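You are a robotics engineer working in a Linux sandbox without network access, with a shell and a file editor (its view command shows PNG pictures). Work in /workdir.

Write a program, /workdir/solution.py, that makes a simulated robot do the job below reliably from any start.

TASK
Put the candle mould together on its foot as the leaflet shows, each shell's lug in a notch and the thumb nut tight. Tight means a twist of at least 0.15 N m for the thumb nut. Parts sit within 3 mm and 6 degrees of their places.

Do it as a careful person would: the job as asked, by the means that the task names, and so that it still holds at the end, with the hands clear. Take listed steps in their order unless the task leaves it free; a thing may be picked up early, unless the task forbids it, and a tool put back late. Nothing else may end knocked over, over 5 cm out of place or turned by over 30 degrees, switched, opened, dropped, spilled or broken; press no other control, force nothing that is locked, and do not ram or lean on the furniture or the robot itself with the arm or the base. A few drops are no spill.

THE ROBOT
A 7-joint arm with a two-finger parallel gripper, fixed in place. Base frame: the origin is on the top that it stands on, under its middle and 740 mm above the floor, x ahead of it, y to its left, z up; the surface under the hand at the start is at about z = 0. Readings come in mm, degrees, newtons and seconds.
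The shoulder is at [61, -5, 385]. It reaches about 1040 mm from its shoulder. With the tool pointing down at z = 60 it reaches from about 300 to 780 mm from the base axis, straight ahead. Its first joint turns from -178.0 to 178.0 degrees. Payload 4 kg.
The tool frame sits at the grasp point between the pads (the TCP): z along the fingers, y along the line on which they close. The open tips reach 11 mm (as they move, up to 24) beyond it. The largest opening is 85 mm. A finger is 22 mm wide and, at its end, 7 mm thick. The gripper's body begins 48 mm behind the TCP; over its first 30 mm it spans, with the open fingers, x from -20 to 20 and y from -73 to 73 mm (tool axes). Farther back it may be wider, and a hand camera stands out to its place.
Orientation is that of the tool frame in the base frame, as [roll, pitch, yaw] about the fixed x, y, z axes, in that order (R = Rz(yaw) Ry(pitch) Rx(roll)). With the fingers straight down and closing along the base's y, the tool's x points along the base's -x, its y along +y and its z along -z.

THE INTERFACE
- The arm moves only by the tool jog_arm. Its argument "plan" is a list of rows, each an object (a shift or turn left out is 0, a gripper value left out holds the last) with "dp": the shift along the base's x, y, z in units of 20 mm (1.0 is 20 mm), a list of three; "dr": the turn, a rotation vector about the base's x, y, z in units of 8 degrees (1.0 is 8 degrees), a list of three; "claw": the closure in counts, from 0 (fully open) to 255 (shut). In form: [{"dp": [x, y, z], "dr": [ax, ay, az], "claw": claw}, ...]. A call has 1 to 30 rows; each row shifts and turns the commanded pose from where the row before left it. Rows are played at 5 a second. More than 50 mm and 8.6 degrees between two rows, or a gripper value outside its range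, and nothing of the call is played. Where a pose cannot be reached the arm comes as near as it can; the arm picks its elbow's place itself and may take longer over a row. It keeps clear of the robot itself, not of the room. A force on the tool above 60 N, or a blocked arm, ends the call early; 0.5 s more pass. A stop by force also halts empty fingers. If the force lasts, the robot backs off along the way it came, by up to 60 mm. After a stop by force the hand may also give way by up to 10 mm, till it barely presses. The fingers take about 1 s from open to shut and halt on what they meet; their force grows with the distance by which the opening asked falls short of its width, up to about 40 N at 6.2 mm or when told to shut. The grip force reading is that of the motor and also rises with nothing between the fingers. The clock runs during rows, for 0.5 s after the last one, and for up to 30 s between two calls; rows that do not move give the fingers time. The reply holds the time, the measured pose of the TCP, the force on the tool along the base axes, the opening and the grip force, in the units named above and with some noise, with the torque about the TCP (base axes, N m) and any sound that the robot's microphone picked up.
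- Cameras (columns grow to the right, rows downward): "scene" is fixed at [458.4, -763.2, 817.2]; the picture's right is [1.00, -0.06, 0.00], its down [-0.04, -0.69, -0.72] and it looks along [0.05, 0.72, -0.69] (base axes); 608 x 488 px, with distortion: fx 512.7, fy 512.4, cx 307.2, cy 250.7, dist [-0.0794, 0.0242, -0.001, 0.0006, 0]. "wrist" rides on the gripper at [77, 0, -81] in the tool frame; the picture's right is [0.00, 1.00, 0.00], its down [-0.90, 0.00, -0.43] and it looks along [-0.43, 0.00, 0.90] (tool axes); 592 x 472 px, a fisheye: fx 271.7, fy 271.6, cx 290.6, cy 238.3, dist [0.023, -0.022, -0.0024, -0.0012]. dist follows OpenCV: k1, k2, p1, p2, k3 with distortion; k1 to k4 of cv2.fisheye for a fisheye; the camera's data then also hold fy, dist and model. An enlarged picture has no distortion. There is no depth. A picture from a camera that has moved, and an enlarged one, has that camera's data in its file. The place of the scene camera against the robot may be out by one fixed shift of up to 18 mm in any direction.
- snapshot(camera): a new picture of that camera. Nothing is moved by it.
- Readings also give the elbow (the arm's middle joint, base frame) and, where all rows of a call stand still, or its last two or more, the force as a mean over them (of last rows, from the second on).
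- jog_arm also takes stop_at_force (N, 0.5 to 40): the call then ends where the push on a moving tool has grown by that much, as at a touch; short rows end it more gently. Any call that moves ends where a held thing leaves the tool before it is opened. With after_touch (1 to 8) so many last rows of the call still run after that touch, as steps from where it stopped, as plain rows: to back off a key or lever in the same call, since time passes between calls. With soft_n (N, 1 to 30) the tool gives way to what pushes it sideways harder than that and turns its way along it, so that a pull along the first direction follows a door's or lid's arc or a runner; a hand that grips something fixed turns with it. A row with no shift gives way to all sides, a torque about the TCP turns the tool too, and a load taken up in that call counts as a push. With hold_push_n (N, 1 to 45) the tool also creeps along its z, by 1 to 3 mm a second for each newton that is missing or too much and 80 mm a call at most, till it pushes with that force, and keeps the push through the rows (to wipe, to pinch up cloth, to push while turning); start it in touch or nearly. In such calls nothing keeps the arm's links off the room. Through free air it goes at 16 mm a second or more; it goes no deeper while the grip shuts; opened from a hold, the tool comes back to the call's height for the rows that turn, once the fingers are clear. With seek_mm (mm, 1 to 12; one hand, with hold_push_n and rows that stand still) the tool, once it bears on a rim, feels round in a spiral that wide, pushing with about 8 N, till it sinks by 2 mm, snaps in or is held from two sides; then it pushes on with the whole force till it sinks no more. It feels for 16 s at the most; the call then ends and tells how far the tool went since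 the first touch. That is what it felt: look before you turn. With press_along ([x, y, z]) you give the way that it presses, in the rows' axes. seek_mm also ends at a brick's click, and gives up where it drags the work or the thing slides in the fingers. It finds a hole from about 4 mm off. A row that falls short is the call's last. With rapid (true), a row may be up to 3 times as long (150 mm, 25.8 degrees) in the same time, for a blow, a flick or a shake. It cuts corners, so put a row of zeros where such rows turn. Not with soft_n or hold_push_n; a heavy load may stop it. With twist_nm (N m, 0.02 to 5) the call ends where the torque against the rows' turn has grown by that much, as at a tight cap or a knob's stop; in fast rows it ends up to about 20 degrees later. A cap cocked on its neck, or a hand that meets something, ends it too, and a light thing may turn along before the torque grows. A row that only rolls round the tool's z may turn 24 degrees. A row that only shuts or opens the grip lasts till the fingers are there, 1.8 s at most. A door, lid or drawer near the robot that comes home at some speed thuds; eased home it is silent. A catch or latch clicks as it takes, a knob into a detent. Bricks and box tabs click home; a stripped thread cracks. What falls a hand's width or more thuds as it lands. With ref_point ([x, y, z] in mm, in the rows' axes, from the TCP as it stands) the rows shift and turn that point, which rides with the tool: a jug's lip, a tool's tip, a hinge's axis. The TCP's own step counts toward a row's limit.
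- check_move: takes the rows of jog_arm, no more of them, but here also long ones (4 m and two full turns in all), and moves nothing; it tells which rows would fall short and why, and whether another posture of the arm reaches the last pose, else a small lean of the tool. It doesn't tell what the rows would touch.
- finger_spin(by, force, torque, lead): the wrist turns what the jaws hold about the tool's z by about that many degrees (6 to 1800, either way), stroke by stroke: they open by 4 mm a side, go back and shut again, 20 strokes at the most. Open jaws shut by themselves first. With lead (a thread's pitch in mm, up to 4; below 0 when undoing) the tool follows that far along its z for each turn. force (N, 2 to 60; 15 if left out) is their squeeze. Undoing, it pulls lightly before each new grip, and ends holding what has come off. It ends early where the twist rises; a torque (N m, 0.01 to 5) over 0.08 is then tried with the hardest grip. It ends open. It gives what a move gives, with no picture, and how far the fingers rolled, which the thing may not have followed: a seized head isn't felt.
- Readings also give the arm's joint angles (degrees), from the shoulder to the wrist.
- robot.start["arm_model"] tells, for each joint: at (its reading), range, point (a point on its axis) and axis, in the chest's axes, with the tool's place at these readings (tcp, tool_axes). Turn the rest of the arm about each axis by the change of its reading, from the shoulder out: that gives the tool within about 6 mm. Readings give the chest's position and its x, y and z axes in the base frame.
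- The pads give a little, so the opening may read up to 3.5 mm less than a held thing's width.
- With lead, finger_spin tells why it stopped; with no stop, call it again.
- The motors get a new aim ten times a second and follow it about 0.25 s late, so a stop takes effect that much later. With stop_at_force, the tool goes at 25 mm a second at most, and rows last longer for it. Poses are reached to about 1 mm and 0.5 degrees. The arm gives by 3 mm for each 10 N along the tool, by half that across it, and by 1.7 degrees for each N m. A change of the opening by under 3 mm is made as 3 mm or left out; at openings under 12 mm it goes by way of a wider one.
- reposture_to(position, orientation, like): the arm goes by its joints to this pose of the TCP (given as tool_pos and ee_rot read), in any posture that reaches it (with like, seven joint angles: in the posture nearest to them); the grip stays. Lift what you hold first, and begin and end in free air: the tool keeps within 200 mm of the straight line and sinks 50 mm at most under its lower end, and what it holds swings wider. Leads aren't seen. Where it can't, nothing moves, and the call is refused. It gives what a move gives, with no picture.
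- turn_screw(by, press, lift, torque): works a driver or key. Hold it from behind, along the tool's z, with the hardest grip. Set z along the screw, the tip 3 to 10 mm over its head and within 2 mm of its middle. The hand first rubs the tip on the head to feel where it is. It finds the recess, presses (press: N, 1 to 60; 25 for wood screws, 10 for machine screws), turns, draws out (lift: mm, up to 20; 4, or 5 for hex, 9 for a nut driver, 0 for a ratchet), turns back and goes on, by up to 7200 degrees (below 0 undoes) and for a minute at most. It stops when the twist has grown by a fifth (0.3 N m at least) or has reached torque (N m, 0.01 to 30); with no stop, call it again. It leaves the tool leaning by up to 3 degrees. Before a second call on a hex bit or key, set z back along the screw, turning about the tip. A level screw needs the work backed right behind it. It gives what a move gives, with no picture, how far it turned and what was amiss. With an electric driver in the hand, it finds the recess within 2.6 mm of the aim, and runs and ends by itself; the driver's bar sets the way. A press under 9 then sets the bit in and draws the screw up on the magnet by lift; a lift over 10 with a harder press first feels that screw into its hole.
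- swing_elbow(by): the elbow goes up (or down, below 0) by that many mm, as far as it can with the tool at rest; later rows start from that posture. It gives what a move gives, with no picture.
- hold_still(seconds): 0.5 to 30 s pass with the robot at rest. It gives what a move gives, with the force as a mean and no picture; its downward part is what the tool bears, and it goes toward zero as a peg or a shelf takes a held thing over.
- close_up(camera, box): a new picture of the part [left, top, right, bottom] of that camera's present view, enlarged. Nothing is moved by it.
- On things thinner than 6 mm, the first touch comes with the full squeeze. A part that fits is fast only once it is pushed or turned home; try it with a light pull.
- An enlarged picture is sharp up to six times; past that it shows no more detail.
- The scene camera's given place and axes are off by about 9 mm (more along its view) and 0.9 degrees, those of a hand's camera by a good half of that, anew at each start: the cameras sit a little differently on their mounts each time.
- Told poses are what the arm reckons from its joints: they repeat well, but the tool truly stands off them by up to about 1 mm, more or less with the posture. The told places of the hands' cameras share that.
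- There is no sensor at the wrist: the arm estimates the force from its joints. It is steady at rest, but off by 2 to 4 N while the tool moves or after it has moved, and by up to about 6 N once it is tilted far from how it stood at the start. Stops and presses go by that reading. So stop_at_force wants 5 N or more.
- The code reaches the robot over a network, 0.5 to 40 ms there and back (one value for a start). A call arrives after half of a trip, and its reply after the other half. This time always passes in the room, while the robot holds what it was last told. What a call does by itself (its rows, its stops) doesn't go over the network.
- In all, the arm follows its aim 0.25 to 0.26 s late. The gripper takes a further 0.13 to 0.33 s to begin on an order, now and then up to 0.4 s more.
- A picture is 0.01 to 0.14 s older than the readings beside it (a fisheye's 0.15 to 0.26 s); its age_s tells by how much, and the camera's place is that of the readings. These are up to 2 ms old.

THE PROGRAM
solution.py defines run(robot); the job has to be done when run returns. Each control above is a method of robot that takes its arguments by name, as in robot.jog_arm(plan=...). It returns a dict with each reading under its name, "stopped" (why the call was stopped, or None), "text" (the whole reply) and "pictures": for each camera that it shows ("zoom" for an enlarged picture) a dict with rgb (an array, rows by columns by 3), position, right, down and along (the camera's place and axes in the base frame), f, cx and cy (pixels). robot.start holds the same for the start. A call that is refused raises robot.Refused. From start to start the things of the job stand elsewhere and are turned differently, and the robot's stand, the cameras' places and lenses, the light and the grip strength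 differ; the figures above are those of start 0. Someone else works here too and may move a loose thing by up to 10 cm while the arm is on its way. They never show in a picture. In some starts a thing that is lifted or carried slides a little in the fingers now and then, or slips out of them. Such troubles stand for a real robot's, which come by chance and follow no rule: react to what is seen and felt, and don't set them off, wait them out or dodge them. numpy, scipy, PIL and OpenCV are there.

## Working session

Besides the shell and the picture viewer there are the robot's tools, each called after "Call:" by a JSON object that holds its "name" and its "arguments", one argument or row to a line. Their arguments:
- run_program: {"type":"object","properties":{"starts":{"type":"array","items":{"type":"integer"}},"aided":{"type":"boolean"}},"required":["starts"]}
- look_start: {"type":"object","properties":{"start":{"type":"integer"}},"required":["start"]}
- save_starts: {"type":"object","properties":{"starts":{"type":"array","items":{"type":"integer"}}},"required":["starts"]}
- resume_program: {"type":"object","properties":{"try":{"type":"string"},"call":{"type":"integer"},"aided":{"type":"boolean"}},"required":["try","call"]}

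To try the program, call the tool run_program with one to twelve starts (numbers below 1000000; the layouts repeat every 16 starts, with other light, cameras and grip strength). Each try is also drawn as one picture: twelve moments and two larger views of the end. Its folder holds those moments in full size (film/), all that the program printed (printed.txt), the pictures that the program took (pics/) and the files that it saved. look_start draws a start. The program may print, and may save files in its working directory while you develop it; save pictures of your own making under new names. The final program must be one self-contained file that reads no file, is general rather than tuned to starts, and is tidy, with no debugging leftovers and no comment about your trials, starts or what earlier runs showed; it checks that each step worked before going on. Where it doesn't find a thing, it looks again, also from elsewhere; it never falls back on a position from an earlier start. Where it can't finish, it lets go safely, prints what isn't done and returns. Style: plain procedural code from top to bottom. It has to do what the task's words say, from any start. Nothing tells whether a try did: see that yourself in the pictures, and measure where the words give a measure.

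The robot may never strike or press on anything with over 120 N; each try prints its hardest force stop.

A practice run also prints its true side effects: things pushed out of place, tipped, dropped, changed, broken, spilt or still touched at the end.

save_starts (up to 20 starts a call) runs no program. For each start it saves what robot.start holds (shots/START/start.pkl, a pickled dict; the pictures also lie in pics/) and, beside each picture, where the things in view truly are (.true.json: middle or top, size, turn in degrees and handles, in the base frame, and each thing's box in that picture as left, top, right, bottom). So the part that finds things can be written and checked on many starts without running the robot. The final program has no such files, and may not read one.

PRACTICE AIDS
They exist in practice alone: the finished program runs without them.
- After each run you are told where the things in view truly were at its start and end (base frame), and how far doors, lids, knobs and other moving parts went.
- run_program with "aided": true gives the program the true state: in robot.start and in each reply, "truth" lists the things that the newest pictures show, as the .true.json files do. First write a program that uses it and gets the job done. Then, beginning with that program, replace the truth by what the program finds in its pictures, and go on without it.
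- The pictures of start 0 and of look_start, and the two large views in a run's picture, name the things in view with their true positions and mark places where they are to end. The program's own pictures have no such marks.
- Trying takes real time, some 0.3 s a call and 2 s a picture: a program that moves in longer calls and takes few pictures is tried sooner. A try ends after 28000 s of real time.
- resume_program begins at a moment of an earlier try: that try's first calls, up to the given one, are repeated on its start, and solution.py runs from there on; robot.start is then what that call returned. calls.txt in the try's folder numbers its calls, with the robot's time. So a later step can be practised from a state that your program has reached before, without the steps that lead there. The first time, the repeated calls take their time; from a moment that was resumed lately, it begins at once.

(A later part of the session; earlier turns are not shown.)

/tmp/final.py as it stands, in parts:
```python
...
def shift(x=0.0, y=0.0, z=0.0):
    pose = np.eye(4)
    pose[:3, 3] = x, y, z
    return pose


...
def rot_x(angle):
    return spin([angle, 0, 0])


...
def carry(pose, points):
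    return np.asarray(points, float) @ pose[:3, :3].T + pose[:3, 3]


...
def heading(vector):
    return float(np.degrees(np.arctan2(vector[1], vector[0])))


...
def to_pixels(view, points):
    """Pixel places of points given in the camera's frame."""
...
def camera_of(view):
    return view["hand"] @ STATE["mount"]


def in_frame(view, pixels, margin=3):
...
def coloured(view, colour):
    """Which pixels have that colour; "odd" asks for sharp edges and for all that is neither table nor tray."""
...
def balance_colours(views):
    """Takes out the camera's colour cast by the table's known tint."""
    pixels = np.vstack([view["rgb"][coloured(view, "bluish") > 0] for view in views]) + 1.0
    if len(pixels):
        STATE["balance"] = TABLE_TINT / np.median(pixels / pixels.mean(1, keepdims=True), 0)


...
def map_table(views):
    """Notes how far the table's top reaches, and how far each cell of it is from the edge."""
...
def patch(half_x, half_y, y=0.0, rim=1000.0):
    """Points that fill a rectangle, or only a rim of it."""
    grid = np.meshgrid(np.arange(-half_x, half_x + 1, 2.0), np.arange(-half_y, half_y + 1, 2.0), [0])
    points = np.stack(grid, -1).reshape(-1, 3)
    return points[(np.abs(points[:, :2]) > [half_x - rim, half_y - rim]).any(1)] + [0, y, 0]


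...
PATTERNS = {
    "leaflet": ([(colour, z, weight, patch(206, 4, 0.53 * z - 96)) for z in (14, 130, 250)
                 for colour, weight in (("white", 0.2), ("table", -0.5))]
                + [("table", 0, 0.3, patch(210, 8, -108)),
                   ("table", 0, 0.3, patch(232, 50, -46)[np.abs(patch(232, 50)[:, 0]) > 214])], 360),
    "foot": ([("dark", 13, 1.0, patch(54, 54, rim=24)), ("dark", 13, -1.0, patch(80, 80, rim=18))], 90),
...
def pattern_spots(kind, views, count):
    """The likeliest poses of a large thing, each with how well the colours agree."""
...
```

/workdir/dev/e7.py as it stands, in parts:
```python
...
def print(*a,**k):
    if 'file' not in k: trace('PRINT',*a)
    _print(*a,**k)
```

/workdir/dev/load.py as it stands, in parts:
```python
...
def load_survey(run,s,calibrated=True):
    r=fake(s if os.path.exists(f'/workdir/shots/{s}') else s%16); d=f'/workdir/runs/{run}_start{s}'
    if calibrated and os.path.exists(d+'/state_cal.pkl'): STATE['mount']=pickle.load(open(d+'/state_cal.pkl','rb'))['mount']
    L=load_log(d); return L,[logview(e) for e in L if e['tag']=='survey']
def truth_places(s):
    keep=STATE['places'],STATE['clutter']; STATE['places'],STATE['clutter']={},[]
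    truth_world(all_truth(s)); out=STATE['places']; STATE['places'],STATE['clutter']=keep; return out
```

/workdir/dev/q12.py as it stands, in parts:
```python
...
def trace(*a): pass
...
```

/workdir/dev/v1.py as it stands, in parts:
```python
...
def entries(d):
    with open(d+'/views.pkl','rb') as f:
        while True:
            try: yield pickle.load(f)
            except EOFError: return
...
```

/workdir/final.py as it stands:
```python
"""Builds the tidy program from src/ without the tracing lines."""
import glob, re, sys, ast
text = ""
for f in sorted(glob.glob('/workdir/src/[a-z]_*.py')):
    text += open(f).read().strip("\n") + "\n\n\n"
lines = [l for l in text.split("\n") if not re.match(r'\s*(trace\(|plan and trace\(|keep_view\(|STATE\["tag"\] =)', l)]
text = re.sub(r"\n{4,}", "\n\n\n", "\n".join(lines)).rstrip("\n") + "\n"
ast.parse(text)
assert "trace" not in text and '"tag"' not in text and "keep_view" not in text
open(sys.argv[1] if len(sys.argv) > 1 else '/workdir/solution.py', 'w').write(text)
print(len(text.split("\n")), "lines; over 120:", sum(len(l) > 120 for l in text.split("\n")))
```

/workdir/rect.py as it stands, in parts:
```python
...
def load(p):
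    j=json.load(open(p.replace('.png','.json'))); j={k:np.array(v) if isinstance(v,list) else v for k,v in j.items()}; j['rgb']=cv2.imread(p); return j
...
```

```bash
cd /workdir; python3 final.py; python3 dev/lint.py solution.py; cat src/g_motion.py; sed -n 285,306p runs/046_start253/calls.txt | cut -c1-260
```

```text
2377 lines; over 120: 0
unused globals []

# ---------------------------------------------------------------- moving

def call(name, **arguments):
    """Runs a control of the robot and keeps its readings; a refused call counts as stopped."""
    try:
        reply = getattr(STATE["robot"], name)(**arguments)
    except STATE["robot"].Refused:
        return {"stopped": "refused", "pictures": {}}
    if "tool_pos" in reply:
        STATE["reading"] = reply
    return reply


def told_pose():
    pose = shift(*STATE["reading"]["tool_pos"])
    pose[:3, :3] = Rotation.from_euler("xyz", STATE["reading"]["ee_rot"], degrees=True).as_matrix()
    return pose


def hand_pose():
    """The tool's pose, brought into line with the pose that the last picture was given."""
    told = told_pose()
    return nudged(told, STATE["bias"], told[:3, 3])


def joints_now():
    return np.array(STATE["reading"]["joint angles"], float)


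def opening():
    return float(STATE["reading"]["gripper_width"])


def rows_to(target, speed):
    here = hand_pose()
    way, turn = target[:3, 3] - here[:3, 3], turn_between(here, target)
    count = int(max(1, np.ceil(np.linalg.norm(way) * 5 / speed), np.ceil(np.linalg.norm(turn) / 5)))
    count = min(count, 27)
    return [{"dp": (way / count / 20).tolist(), "dr": (turn / count / 8).tolist()}] * count


def move_to(target, speed=100.0, **guards):
    """A straight move; tells whether it ran to its end."""
    return not call("jog_arm", plan=rows_to(target, speed) + [{"dp": [0, 0, 0]}] * 2, **guards)["stopped"]


def settle_at(target, speed=60.0, within=0.15, **guards):
    """A straight move, repeated until the hand stands exactly at the target."""
    for _ in range(4):
        if not move_to(target, speed, **guards):
            return False
        here = hand_pose()
        if np.linalg.norm(here[:3, 3] - target[:3, 3]) < within and np.linalg.norm(turn_between(here, target)) < within:
            break
    return True


def set_opening(width):
    counts = np.interp(width, [0, 11.2, 25.3, 45.1, 65.1, 85], [255, 220, 180, 120, 60, 0])
    call("jog_arm", plan=[{"claw": int(round(counts))}, {"dp": [0, 0, 0]}])


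def moving_points():
    """Points of the hand and of what it holds."""
    groups = list(hand_points(opening()))
    if STATE["held"]:
        name, place = STATE["held"]
        groups.append((carry(place, SHAPES[name]["edges"][::6, :3]), 0.0))
    return groups


def way_is_clear(stops, around, margin):
    """Whether the arm may go by its joints from stop to stop; the margin fades towards both ends."""
    path = np.vstack([np.linspace(a, b, 2 + int(np.abs(b - a).max() / 1.5)) for a, b in zip(stops, stops[1:])])
    poses = forward(path)[0]
    gaps = clearance(poses, moving_points(), around, margin)
    from_ends = [np.linalg.norm(poses[:, :3, 3] - poses[k, :3, 3], axis=1) / 4 + min(gaps[k], 3) - 1 for k in (0, -1)]
    return ((gaps >= np.minimum(margin, np.minimum(*from_ends))).all()
            and arm_clearance(path, around).min() > min(0, arm_clearance(path[:1], around)[0]) - 5)


def raised(joints, height):
    """The posture with the tool's TCP brought up to at least that height, or as near as may be."""
    pose = forward(joints)[0]
    rise = max(height - pose[0, 2, 3], 0)
    out = joints[None]
    for _ in range(int(rise / 40) + 1):
        pose[0, 2, 3] += rise / (int(rise / 40) + 1)
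        higher = follow(out, pose)
        out = higher if joint_room(higher)[0] > 0 else out - [0, 3, 0, 0, 0, 0, 0]
    return out[0]


def ways_out(end, around):
    """A few clear ways from a posture to others, picked at random, that are high over the table."""
    found, plain = [], np.r_[end[0], 20, 0, 95, end[4:]]
    for first, middle in product((end, raised(end, 230)), (raised(end, 330), plain)):
        stops = middle + DICE.normal(0, 25, (400, 7))
        poses = forward(stops)[0]
        stops = stops[(joint_room(stops) > 5) & (poses[:, 2, 3] > 320) & (arm_clearance(stops, around) > 20)
                      & (clearance(poses, moving_points(), around, 30.0) >= 30)]
        ways = ([end, first, stop] for stop in stops[np.argsort(distance(stops, middle))[:30]])
        found += islice((way for way in ways if way_is_clear(way, around, 25.0)), 3)
    return found


def routes_between(start, goal, around, plain):
    """Ways in joint space that are worth a check: the plain ones if they are wanted, then roundabout ones."""
    if plain:
        yield [start, goal]
        for height in (200, 260, 330, 420):
            out, back = raised(start, height), raised(goal, height)
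            yield from ([start, out, goal], [start, back, goal], [start, out, back, goal])
    routes = [out + back[::-1] for out, back in product(ways_out(start, around), ways_out(goal, around))]
    yield from sorted(routes, key=lambda route: distance(route[2], route[3]))


def route_to(goal, around, plain):
    """Stops of a clear way in joint space from here to the goal posture, or None."""
    routes = routes_between(joints_now(), goal, around, plain)
    return next((route for route in routes if way_is_clear(route, around, 25.0)), None)


def run_leg(start, end):
    """One leg by the joints, in pieces short enough to stay near a straight line; gives why it stopped, or None."""
    poses = forward(np.linspace(start, end, 15))[0]
    places = poses[:, :3, 3]
    bulge = np.linalg.norm(places - np.linspace(places[0], places[-1], 15), axis=1).max()
    sag = min(places[0, 2], places[-1, 2]) - places[:, 2].min()
    span = np.abs(end - start).max()
    if span < 0.5:
        return None
    if bulge < 110 and sag < 30:
        angles = roll_pitch_yaw(poses[-1])
        stopped = call("reposture_to", position=places[-1].tolist(), orientation=angles, like=end.tolist())["stopped"]
        if stopped != "refused" or span < 25:
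            return stopped
    return run_leg(start, (start + end) / 2) or run_leg((start + end) / 2, end)


def get_clear():
    """Takes the hand up over all the parts, backing out first where something is above it."""
    here = hand_pose()
    rise, back = ROD_TIP + 45 - here[2, 3], -here[:3, 2] * [1, 1, 0]
    if rise > 0:
        around = [body for body in obstacles() if body["name"] not in ("table", "unknown")]
        ways = [np.array([[0, 0, 0], out * back + [0, 0, min(rise, 20)], out * back + [0, 0, rise]])
                for out in (0, 60, 120)]
        paths = [np.vstack([np.linspace(*way[:2], 8), np.linspace(*way[1:], 16)]) for way in ways]
        touches = [(clearance(shifted(np.tile(here, (24, 1, 1)), path), hand_points(opening()), around) < -1).sum()
                   for path in paths]
        for stop in ways[np.argmin(touches)][1:]:
            move_to(shift(*stop) @ here, 70)


def travel(goal, around):
    """Takes the arm through free air to a posture; tells whether it got there, and notes if there is no way."""
    stopped = "refused"
    for attempt in range(3):
        route = route_to(goal, around, attempt == 0)
        if route is None:
            trace("no route")
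            break
        stopped = next(filter(None, map(run_leg, route, route[1:])), None)
        if stopped != "refused":
            break
    if not stopped:
        call("hold_still", seconds=0.5)
        return True
    if stopped == "refused":
        STATE["barred"].append(goal)
    get_clear()
    return False


def strain(joints):
    """Low for plain postures far from the joints' ends and from a straight wrist."""
    return (np.abs(joints[..., 2]) / 30 + np.maximum(18 - joint_room(joints), 0) / 3
            + np.maximum(22 - np.abs(joints[..., 5]), 0) / 3)


def distance(joints, others):
    """What it costs to go from one posture to another."""
    return np.abs(joints - others).max(-1) / 90 + np.abs(joints - others).sum(-1) / 400


# ---------------------------------------------------------------- looking

MOUNT = np.array([[0, -0.9026, -0.4305, 77], [1, 0, 0, 0], [0, -0.4305, 0.9026, -82], [0, 0, 0, 1]])
MOUNT[:3, :3] = Rotation.from_matrix(MOUNT[:3, :3]).as_matrix()


def as_view(picture):
    """A picture of the hand camera with the hand's pose and the fingers that stand in the way."""
    camera = shift(*picture["position"])
    axes = np.array([picture["right"], picture["down"], picture["along"]], float).T
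    camera[:3, :3] = Rotation.from_matrix(axes).as_matrix()
    hand, told = camera @ inverse(MOUNT), told_pose()
    STATE["bias"] = np.r_[hand[:3, 3] - told[:3, 3], turn_between(told, hand)]
    view = dict(picture, hand=hand, width=opening())
    view["blockers"] = finger_blockers(hand, opening())
    if STATE["held"]:
        view["blockers"].append((SHAPES[STATE["held"][0]], hand @ STATE["held"][1]))
    keep_view(view)
    return view


def finger_blockers(hand, width):
    return [({"low": -half, "high": half, "plain": True}, hand @ place) for place, half in hand_boxes(width)[:12]]


def snapshot():
    return as_view(call("snapshot", camera="wrist")["pictures"]["wrist"])


def zoom_on(points, margin=0.0):
    """A list of one enlarged picture that takes in these points with a margin in mm; empty if they are out of view."""
    lens = STATE["lens"]
    local = carry(inverse(hand_pose() @ STATE["mount"]), np.atleast_2d(points))
    pixels = to_pixels(lens, local)
    middle = (pixels.min(0) + pixels.max(0)) / 2
    if not in_frame(lens, middle, 25):
        return []
    half = max(np.ptp(pixels, axis=0).max() / 2 + margin * lens["f"] / np.linalg.norm(local, axis=1).min(), 20)
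    rows, columns = lens["rgb"].shape[:2]
    box = np.clip(np.r_[middle - half, middle + half], 0, [columns, rows] * 2)
    reply = call("close_up", camera="wrist", box=[int(edge) for edge in box])
    return [as_view(picture) for picture in reply["pictures"].values()]


def eye_poses(point, ranges, slants, azimuths, aims=(0,)):
    """Hand poses whose camera looks at the point from those sides; aim turns the view off the point."""
    poses = [shift(*point) @ rot_z(azimuth) @ rot_y(slant) @ shift(z=span) @ rot_z(90) @ rot_x(180 + aim)
             @ rot_z(180) @ inverse(STATE["mount"])
             for span in ranges for slant in slants for azimuth in azimuths for aim in aims]
    return np.array(poses)


def hindrance(point, eyes, earlier):
    """For each eye, what speaks against it: known things in the way, or the side of an earlier view."""
    marks = point + np.array([[0, 0, 0], [20, 0, 0], [-20, 0, 0], [0, 20, 0], [0, -20, 0]])
    rays = marks + (eyes[:, None] - marks) * np.linspace(0.1, 0.8, 12)[:, None, None, None]
    known = [body for body in obstacles() if body["name"] != "unknown"]
    blocked = np.any([gap_to(body, rays) < -body["margin"] / 3 for body in known], (0, 1))
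    same = [unit(eyes - point) @ unit(camera_of(view)[:3, 3] - point) > 0.85 for view in earlier]
    return 12 * blocked.mean(1) + 8 * np.sum(same, 0)


def go_to_look(point, ranges, slants, azimuths, gap, earlier=None, wide=False):
    """Takes the camera to the handiest of these places that is free; tells whether there was one.

    For a wide look, or past a held part, the point is kept high in the picture, away from the fingers.
    """
    around = obstacles()
    hands = eye_poses(point, ranges, slants, azimuths, (20, 28) if wide or STATE["held"] else (0, 10, 20, -10, -20))
    hands = hands[clearance(hands, moving_points(), around, gap) >= gap]
    index, joints = postures(hands) if len(hands) else ([], [])
    if not len(index):
        return False
    cost = strain(joints) + distance(joints, joints_now()) + 99 * (arm_clearance(joints, around) < 0)
    if earlier is not None:
        eyes = (hands @ STATE["mount"])[:, :3, 3]
        cost += (hindrance(point, eyes, earlier) - 4 * unit(eyes - point)[:, 2])[index]
    return any(travel(joints[k], around) for k in np.argsort(cost)[:5] if cost[k] < 90)


def closer_view(point, size, earlier=()):
    """An enlarged picture of all within that size of a point, from another side than the earlier views."""
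    camera = hand_pose() @ STATE["mount"]
    way, local = camera[:3, 3] - point, carry(inverse(camera), point)
    handy = (200 < np.linalg.norm(way) < 380 and unit(way)[2] > 0.75 and local[2] > 0
             and (np.abs(local[:2] / local[2] - [0, -0.15]) < [0.65, 0.55] - size / local[2]).all()
             and hindrance(point, camera[None, :3, 3], earlier)[0] == 0)
    if (handy and not STATE["held"]
            or go_to_look(point, (270, 330), (15, 28, 42), np.arange(0, 360, 30), 12.0, earlier)):
        return zoom_on(point, size)
    return []
285 514.8 s hold_still
286 516.0 s jog_arm
287 516.0 s close_up
288 518.4 s jog_arm
289 518.5 s close_up
290 520.1 s jog_arm
291 522.4 s jog_arm
292 524.4 s jog_arm
293 525.5 s jog_arm
294 526.9 s jog_arm
295 529.0 s jog_arm
296 532.5 s reposture_to
297 535.1 s reposture_to
298 537.8 s reposture_to
299 540.2 s reposture_to
300 542.7 s reposture_to
301 545.3 s reposture_to
302 546.8 s hold_still
303 548.1 s jog_arm
304 553.4 s reposture_to
305 554.4 s hold_still
306 554.4 s snapshot
```

```bash
cd /workdir; cat src/f_space.py; cat > dev/q20.py <<'EOF'
import re,glob,collections
rows=[]
for f in sorted(glob.glob('/workdir/runs/0[2-4]*/trace.txt')):
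    s=int(f.split('start')[1].split('/')[0])
    ls=[l for l in open(f) if '] leaflet [' in l]
    for l in ls[-1:]:
        nums=[float(x) for x in re.findall(r'-?\d+\.?\d*(?:e-?\d+)?',l.split('leaflet')[1])]
        c=[nums[i:i+4] for i in range(0,len(nums)-3,4)]
        if c: rows.append((s%16,s,f.split('/')[3][:3],c))
for lay in range(16):
    r=[x for x in rows if x[0]==lay]
    print(lay,len(r),'top',r[0][3][0][:3],'min top %.2f'%min(x[3][0][3] for x in r),'min margin %.2f'%min(x[3][0][3]-(x[3][1][3] if len(x[3])>1 else 0) for x in r),
      [(x[1],x[2],[[round(v,2) for v in c] for c in x[3][:2]]) for x in r if len(x[3])>1 and x[3][0][3]-x[3][1][3]<0.06][:3])
EOF
python3 dev/q20.py
```

```text
# ---------------------------------------------------------------- keeping clear

def tip_reach(width):
    """How far the finger tips reach beyond the TCP at this opening."""
    return np.sqrt(57.15 ** 2 - (width / 2 - 5.2) ** 2) - 32.5


def hand_boxes(width):
    """The hand as boxes (place in the tool frame, half sizes), the fingers first."""
    def between(low, high):
        return shift(*np.add(low, high) / 2), np.abs(np.subtract(high, low)) / 2

    def link(start, end, half_x, half_y):
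        way = np.subtract(end, start)
        place = shift(0, *np.add(start, end) / 2) @ rot_x(-np.degrees(np.arctan2(*way)))
        return place, np.array([half_x, half_y, np.linalg.norm(way) / 2 + 5])

    tip, gap = tip_reach(width), width / 2
    crank = np.radians(48 * (1 - width / 85))
    boxes = []
    for side in (1, -1):
        knuckle = (side * (gap + 8), tip - 48.5)
        heel = (side * (gap + 26), tip - 53.5)
        boxes += [between((-11, side * gap, tip - 37.5), (11, side * (gap + 7), tip)),
                  between((-7.5, side * (gap + 7), tip - 44), (7.5, side * (gap + 13.5), tip - 6.5)),
                  link(knuckle, heel, 14, 6.5), link((side * 13.2, -81), knuckle, 18, 6),
                  link((side * (30.6 + 32 * np.cos(crank - 0.1)), -87.5 + 32 * np.sin(crank - 0.1)), heel, 13.5, 7)]
    return boxes + [between((-19, -24, -66), (19, 24, -48)), between((-22, -43, -104), (22, 43, -66)),
                    between((-55, -18, -126), (-30, 18, -83)), between((38, -8, -131), (75, 8, -104)),
                    between((66, -16, -121), (103, 16, -82)), between((38, -47, -177), (85, 47, -135))]


def box_points(half, spacing):
    grid = np.stack(np.meshgrid(*(np.linspace(-h, h, int(np.ceil(2 * h / spacing)) + 1) for h in half)), -1)
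    grid = grid.reshape(-1, 3)
    return grid[(np.abs(grid) > half - 1e-6).any(1)]


def hand_points(width):
    """Groups of points on the hand, each with the radius that they stand for."""
    store = STATE.setdefault("hand points", {})
    width = round(min(width, 85))
    if width not in store:
        radii = [0.0, 0.6, 0.6, 0.6, 0.6] * 2 + [1.5] * 2 + [7.0] * 4
        store[width] = [(carry(place, box_points(half, 7.5 if k < 11 else 10)), radii[k])
                        for k, (place, half) in enumerate(hand_boxes(width))]
        store[width].append((np.c_[np.zeros((9, 2)), np.linspace(-122, -310, 9)], 44.0))
    return store[width]


def block(place, low, high, margin, name=""):
    return {"name": name, "back": inverse(place), "middle": np.add(low, high) / 2,
            "half": np.subtract(high, low) / 2, "margin": margin}


def post(place, radius, low, high, margin, name="", half=False):
    return {"name": name, "back": inverse(place), "radius": radius, "span": (low, high),
            "cut": half, "margin": margin}


def gap_to(obstacle, points):
    """Distance from points to an obstacle, less the margin that is to be kept from it."""
    local = carry(obstacle["back"], points)
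    if "field" in obstacle:
        cells = np.clip(local / obstacle["cell"], 0, np.array(obstacle["field"].shape) - 1)
        beyond = np.linalg.norm(local - cells * obstacle["cell"], axis=-1)
        within = ndimage.map_coordinates(obstacle["field"], np.moveaxis(cells, -1, 0), order=1)
        return np.hypot(within, beyond) - obstacle["margin"]
    if "radius" in obstacle:
        x, y, z = local[..., 0], local[..., 1], local[..., 2]
        aside = np.hypot(x, y) - obstacle["radius"]
        if obstacle["cut"]:
            aside = np.maximum(aside, -x)
        apart = [aside, np.maximum(obstacle["span"][0] - z, z - obstacle["span"][1])]
    else:
        apart = [np.abs(local[..., k] - obstacle["middle"][k]) - obstacle["half"][k] for k in range(3)]
    outside = np.sqrt(sum(np.maximum(a, 0) ** 2 for a in apart))
    return outside + np.minimum(np.maximum.reduce(apart), 0) - obstacle["margin"]


def clearance(poses, groups, around, enough=15.0):
    """Least gap, up to enough, between the obstacles and the groups of points at each pose."""
    least = np.full(len(poses), enough)
    middles = np.array([(points.min(0) + points.max(0)) / 2 for points, _ in groups])
    sizes = np.array([np.linalg.norm(points - middle, axis=1).max() + radius
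                      for (points, radius), middle in zip(groups, middles)])
    turns = poses[:, :3, :3].transpose(0, 2, 1)
    middles = middles @ turns + poses[:, None, :3, 3]
    for obstacle in around:
        rough = gap_to(obstacle, middles) - sizes
        for k in np.flatnonzero(rough.min(0, initial=enough) < enough):
            near = np.flatnonzero((rough[:, k] < least) & (least >= 0))
            if len(near):
                points, radius = groups[k]
                gaps = gap_to(obstacle, points @ turns[near] + poses[near, None, :3, 3]).min(1) - radius
                least[near] = np.minimum(least[near], gaps)
    return least


def own_stand():
    """The robot's pedestal, its mast with the wider part on top, and its first link."""
    return [block(np.eye(4), (-88, -132, 56), (122, 214, 101), 8, "stand"),
            post(np.eye(4), 116, 0, 60, 5, "stand"), post(shift(-50, 165), 46, 100, 812, 15, "stand"),
            post(shift(-50, 165), 85, 812, 1500, 18, "stand"),
            post(shift(*STATE["arm"]["shoulder"][:2]), 56, 100, 440, 15, "stand")]


def table_top(margin):
    return block(np.eye(4), (-3000, -3000, -200), (3000, 3000, 0), margin, "table")


def arm_clearance(joints, around):
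    """Least gap between the arm's links and the obstacles, and between the hand and the upper arm."""
    poses, places, _ = forward(joints)
    shoulder, elbow, wrist = places[:, 1], places[:, 3], places[:, 5]
    links = np.stack([shoulder + share * (elbow - shoulder) for share in (0.5, 0.75, 1.0)]
                     + [elbow + share * (wrist - elbow) for share in (0.2, 0.4, 0.6, 0.8, 1.0)], 1)
    least = np.min([gap_to(obstacle, links).min(1) for obstacle in around], 0) - 62
    upper = np.stack([shoulder + share * (elbow - shoulder) for share in np.linspace(0, 0.7, 7)], 1)
    hand = np.array([[0, 0, 0], [0, 0, -70], [65, 0, -100], [50, 0, -155], [0, 0, -150], [0, 0, -230]])
    hand = hand @ poses[:, :3, :3].transpose(0, 2, 1) + poses[:, None, :3, 3]
    return np.minimum(least, np.linalg.norm(hand[:, :, None] - upper[:, None], axis=3).min((1, 2)) - 120)

0 7 top [636.0, 136.0, -45.0] min top 0.65 min margin 0.20 []
1 5 top [548.0, -224.0, -135.0] min top 0.73 min margin 0.19 []
2 8 top [616.0, -156.0, -135.0] min top 0.69 min margin 0.22 []
3 9 top [532.0, 140.0, -90.0] min top 0.79 min margin 0.27 []
4 4 top [476.0, -276.0, -144.0] min top 0.78 min margin 0.37 []
5 4 top [412.0, -288.0, -138.0] min top 0.81 min margin 0.30 []
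6 6 top [492.0, -264.0, -132.0] min top 0.78 min margin 0.37 []
7 7 top [492.0, 120.0, -90.0] min top 0.83 min margin 0.52 []
8 6 top [676.0, -64.0, -132.0] min top 0.60 min margin 0.00 [(104, '022', [[680.0, -64.0, -132.0, 0.6], [584.0, -64.0, 72.0, 0.59]]), (248, '046', [[584.0, -68.0, 72.0, 0.6], [676.0, -68.0, -132.0, 0.6]])]
9 5 top [508.0, -232.0, -141.0] min top 0.75 min margin 0.37 []
10 5 top [440.0, -308.0, -126.0] min top 0.80 min margin 0.33 []
11 5 top [500.0, -216.0, -132.0] min top 0.71 min margin 0.31 []
12 7 top [552.0, -236.0, -135.0] min top 0.74 min margin 0.18 []
13 7 top [508.0, -268.0, -135.0] min top 0.78 min margin 0.28 []
14 7 top [556.0, -220.0, -132.0] min top 0.71 min margin 0.17 []
15 7 top [560.0, 188.0, -39.0] min top 0.68 min margin 0.20 []
```

```bash
cd /workdir; cat > dev/q21.py <<'EOF'
exec(open('/workdir/dev/load.py').read())
import sys
run,s=sys.argv[1],int(sys.argv[2])
L,views=load_survey(run,s); views=views[:6]
balance_colours(views); map_table(views)
tp=truth_places(s%16)
print({k:(v[:3,3].round(),round(heading(v[:3,0]))) for k,v in tp.items() if k=='leaflet'})
spots=pattern_spots('leaflet',views,3)
ims=[]
for v in views:
    im=v['rgb'].copy()
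    for (pose,sc),col in zip(spots[:2],((255,0,0),(0,255,0))):
        for colour,z,w,pts in PATTERNS['leaflet'][0]:
            p=carry(pose,pts[::3]+[0,0,z]); loc=carry(inverse(camera_of(v)),p); px=to_pixels(v,loc)
            for q in px[in_frame(v,px)]: im[int(q[1]),int(q[0])]=col
    ims.append(im)
im=np.vstack([np.hstack(ims[:3]),np.hstack(ims[3:6])])
cv2.imwrite('/workdir/pics/q21.png',im[:,:,::-1])
for pose,sc in spots: print(pose[:2,3],heading(pose[:3,0]),sc)
EOF
time python3 dev/q21.py 046 248; grep -n "leaflet" src/h_plan.py src/m_work.py
```

```text
{'leaflet': (array([683., -61.,   0.]), -131)}
[584. -64.] 72.0 0.5889537930488586
[680. -64.] -131.99999999999997 0.5807452201843262
[880.  60.] 177.0 0.30547791719436646
src/h_plan.py:15:    if name == "leaflet":
real	0m9.758s
user	0m9.454s
sys	0m0.487s
```

View /workdir/pics/q21.png

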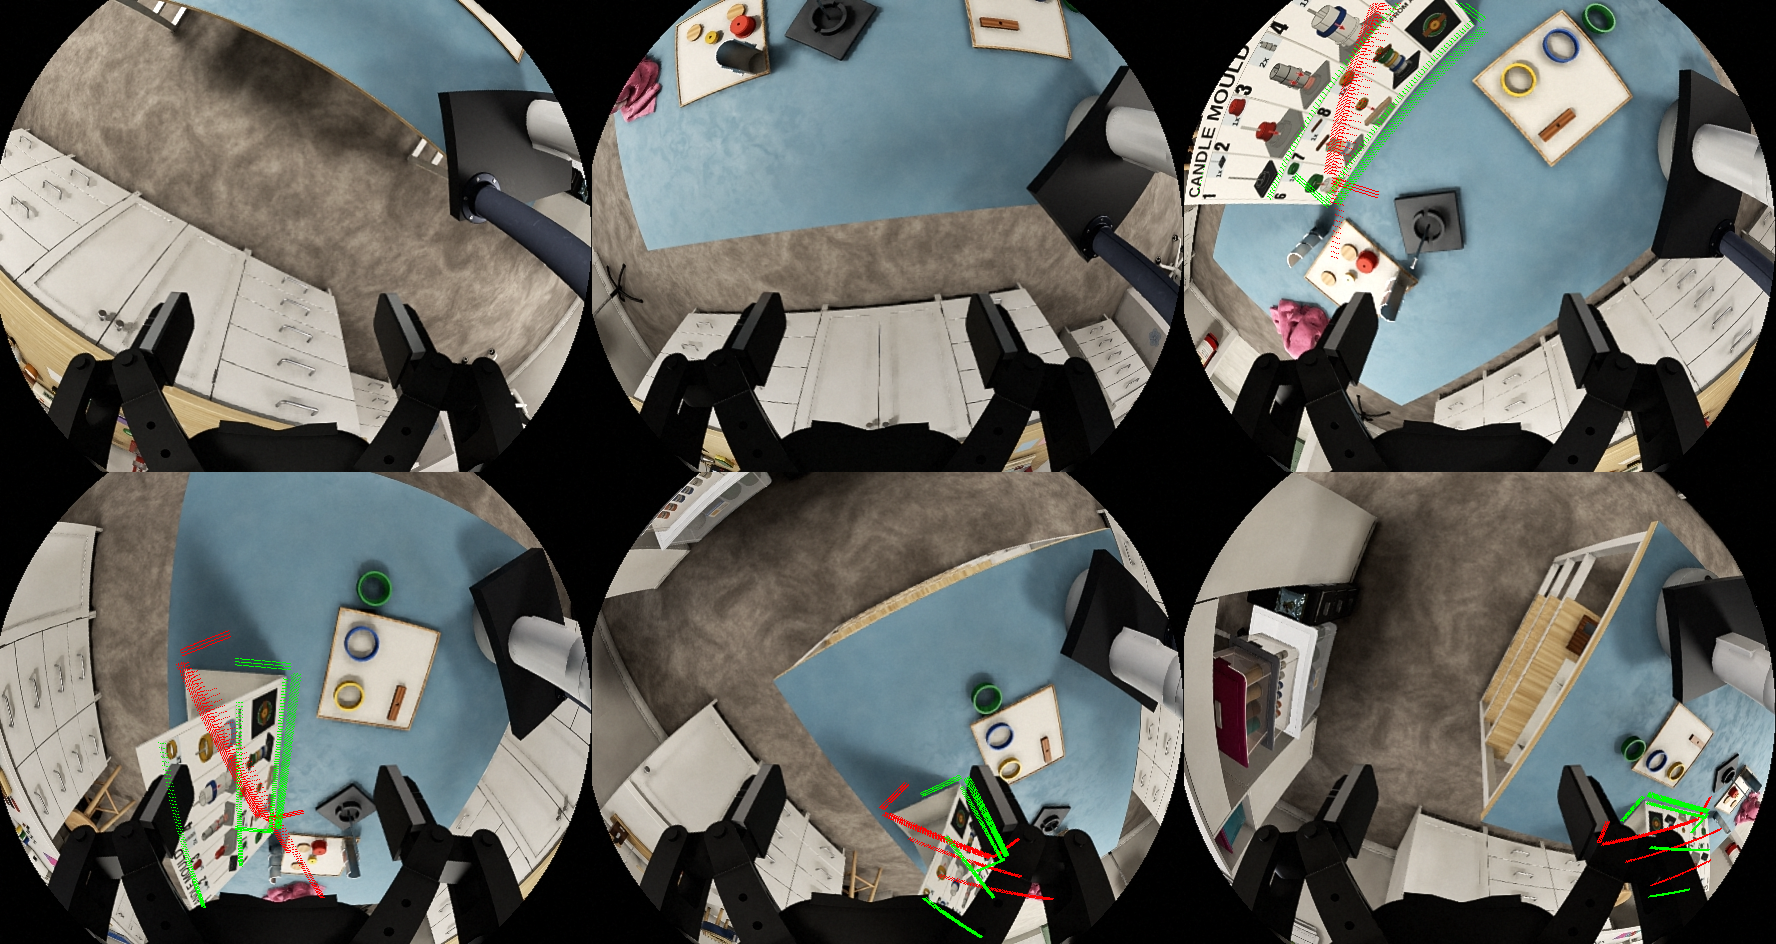

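```bash
cd /workdir; sed -n 1,70p src/h_plan.py
```

```text
# ---------------------------------------------------------------- planning grasps

def bodies(name, pose):
    """A thing as simple obstacles."""
    margin = 0.3 if name in STATE["fitted"] else 3.0
    if name == "foot":
        return [block(pose, (-58, -58, 0), (58, 58, 13.6), 2, name), post(pose, 31, 0, SOCKET_TOP, 0.5, name),
                post(pose, 2.5, 0, ROD_TIP, 3, name)]
    if name == "wick bar":
        return [block(pose, (-36, -9, 0), (36, 9, 9), margin, name)]
    if name in PARTS:
        return [post(pose, *step, margin, name, SHAPES[name]["half"]) for step in PARTS[name]["hull"]]
    if name == "leaflet":
        return [block(pose @ shift(y=-96) @ rot_x(-28), (-210, -2, 0), (210, 4, 302), 12, name),
                block(pose, (-210, -96, 0), (210, 96, 4), 4, name)]
    if "peg" in name:
        return [post(pose, 19, 0, 8, 1.5, name)]
    rims = [block(pose, *rim, 1, name) for rim in TRAY_RIMS]
    return [block(pose, (-105, -100, 0), (105, 100, 5), -0.5, "table")] + rims


def obstacles(*left_out):
    """All that is in the way; while a part or the foot is missing, that is all the room just over the table."""
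    left_out += STATE["held"][:1] if STATE["held"] else ()
    found = STATE["clutter"] + [body for name, pose in STATE["places"].items() if name not in left_out
                                for body in bodies(name, pose)]
    if STATE["cramped"]:
        found = [dict(body, margin=-12 if body["name"] == "cloth" else min(body["margin"], 0.3 * body["margin"]))
                 for body in found]
    found += own_stand() + [table_top(STATE["level"] - 0.5)]
    if set(SHAPES) - set(STATE["places"]) - STATE["absent"]:
        found.append(dict(table_top(118 if "foot" in STATE["places"] else ROD_TIP + 5), name="unknown"))
    return found


def floor_at(spot):
    """Height of the table, the tray or the foot's plate under a spot."""
    top = 0.0
    for name, pose in STATE["places"].items():
        aside = np.abs(carry(inverse(pose), spot)[:2])
        if name == "foot" and (aside < 57).all():
            top = 13.6
        elif name.startswith("tray") and (aside < (103, 98)).all():
            top = max(top, 5.0)
    return STATE["level"] + top


def rest_poses(name, spot, rest, step=15, roll=0):
    """The poses, all round, in which a part lies at that angle, so far rolled, with its middle over a spot."""
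    shape = SHAPES[name]
    pose = rot_x(rest) if name == "wick bar" else rot_y(rest) @ rot_z(roll)
    middle = carry(pose, shape["middle"])
    pose = shift(-middle[0], -middle[1], -carry(pose, shape["edges"][:, :3])[:, 2].min()) @ pose
    span = 180 if name == "wick bar" else 360 if "shell" in name or rest % 180 else 1
    return [shift(spot[0], spot[1], floor_at(spot)) @ rot_z(turn) @ pose for turn in range(0, span, step)]


def twins(name, pose):
    """The poses in which the part looks the same as in this one, as far as they matter for a grasp."""
    step = 360 if "shell" in name else 180 if name == "wick bar" else 15
    if name == "wick bar" and abs(pose[2, 2]) < 0.5:
        flips = np.eye(4), shift(z=9) @ rot_x(180)
        return np.array([pose @ flip @ rot_z(angle) for flip in flips for angle in (0, 180)])
    if step == 15 and abs(pose[2, 2]) < 0.5:
        pose, step = pose @ rot_z(heading(pose[2])), 180
    return np.array([pose @ rot_z(angle) for angle in range(0, 360, step)])
```

```bash
cd /workdir; cat > dev/q22.py <<'EOF'
exec(open('/workdir/dev/load.py').read())
import sys,glob
def leaflet_cover(pose, views):
    face, area = carry(pose @ shift(y=-96) @ rot_x(62), patch(206, 146, 150)), 0.0
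    for view in views:
        pixels = to_pixels(view, carry(inverse(camera_of(view)), face))
        columns, rows = 3 * np.unique(pixels[in_frame(view, pixels)] // 3, axis=0).astype(int).T
        area += (coloured(view, "white") - 2 * coloured(view, "table"))[rows, columns].sum()
    return area
ds=sorted(glob.glob('/workdir/runs/04[56]_*'))+sorted(glob.glob('/workdir/runs/0[23]*_start*'))
ds=[d for d in ds if os.path.exists(d+'/views.pkl') and (d.split('/')[-1][:3] in('045','046') or int(d.split('start')[1])%16==8)]
for d in ds[int(sys.argv[1])::2]:
    run,s=d.split('/')[-1][:3],int(d.split('start')[1])
    try:
        L,views=load_survey(run,s,False); views=views[:6]
    except Exception as e: print(d,e); continue
    if len(views)<4: continue
    balance_colours(views); map_table(views)
    t=truth_places(s%16).get('leaflet')
    print(run,s,s%16,[(round(float(np.linalg.norm(p[:2,3]-t[:2,3]))) if t is not None else None,round(float(sc),2),int(leaflet_cover(p,views))) for p,sc in pattern_spots('leaflet',views,3)],flush=True)
EOF
(OMP_NUM_THREADS=1 python3 dev/q22.py 0 > /tmp/a0.txt 2>&1 &) ; OMP_NUM_THREADS=1 python3 dev/q22.py 1 > /tmp/a1.txt 2>&1; sleep 8; cat /tmp/a0.txt /tmp/a1.txt | sort -k3 -n
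```

```text
045 240 0 [(5, 0.64, 4921), (188, 0.45, 1124), (222, 0.34, 484)]
046 256 0 [(2, 0.64, 6924), (430, 0.32, -2373), (323, 0.23, -871)]
045 241 1 [(5, 0.77, 7299), (186, 0.55, 2840), (629, 0.37, 697)]
046 257 1 [(1, 0.75, 7220), (193, 0.56, 2996), (766, 0.3, 930)]
045 242 2 [(9, 0.68, 5016), (178, 0.48, 1369), (208, 0.34, 686)]
046 258 2 [(16, 0.71, 6944), (391, 0.38, -1436), (208, 0.35, 720)]
045 243 3 [(4, 0.77, 6508), (168, 0.51, 3304), (220, 0.51, 2274)]
046 259 3 [(4, 0.82, 6763), (206, 0.51, 2350), (654, 0.22, -1)]
045 244 4 [(4, 0.83, 7279), (228, 0.37, 1432), (601, 0.34, -300)]
045 245 5 [(4, 0.79, 5821), (686, 0.3, 981), (497, 0.29, -35)]
045 246 6 [(5, 0.83, 6904), (179, 0.48, 2260), (209, 0.45, 1441)]
045 247 7 [(9, 0.79, 6683), (638, 0.22, 71), (682, 0.19, -776)]
021 8 8 [(3, 0.62, 5707), (262, 0.25, 323), (349, 0.24, -3398)]
022 104 8 [(3, 0.59, 4594), (99, 0.59, 785), (228, 0.31, 804)]
025 168 8 [(4, 0.63, 5941), (345, 0.26, -3104), (254, 0.26, 423)]
036 200 8 [(8, 0.61, 5229), (211, 0.32, 841), (252, 0.26, 349)]
046 248 8 [(99, 0.59, 772), (4, 0.58, 4562), (231, 0.31, 408)]
046 249 9 [(3, 0.7, 5873), (421, 0.32, 934), (614, 0.31, 1508)]
046 250 10 [(4, 0.79, 6729), (143, 0.47, 1211), (708, 0.42, 1844)]
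046 251 11 [(9, 0.68, 6237), (522, 0.38, 291), (665, 0.36, 2116)]
045 236 12 [(5, 0.77, 7480), (192, 0.56, 3081), (532, 0.39, -595)]
046 252 12 [(6, 0.76, 5683), (161, 0.55, 4601), (471, 0.33, 545)]
045 237 13 [(8, 0.74, 5915), (149, 0.49, 4093), (652, 0.31, 975)]
046 253 13 [(3, 0.78, 6223), (652, 0.38, 1339), (483, 0.3, -133)]
045 238 14 [(13, 0.7, 5914), (181, 0.58, 4805), (871, 0.34, 1258)]
046 254 14 [(5, 0.73, 5811), (157, 0.53, 4288), (415, 0.28, 223)]
045 239 15 [(1, 0.7, 7162), (159, 0.46, 2267), (241, 0.35, -268)]
046 255 15 [(11, 0.73, 7601), (237, 0.35, -223), (383, 0.27, -5718)]
```

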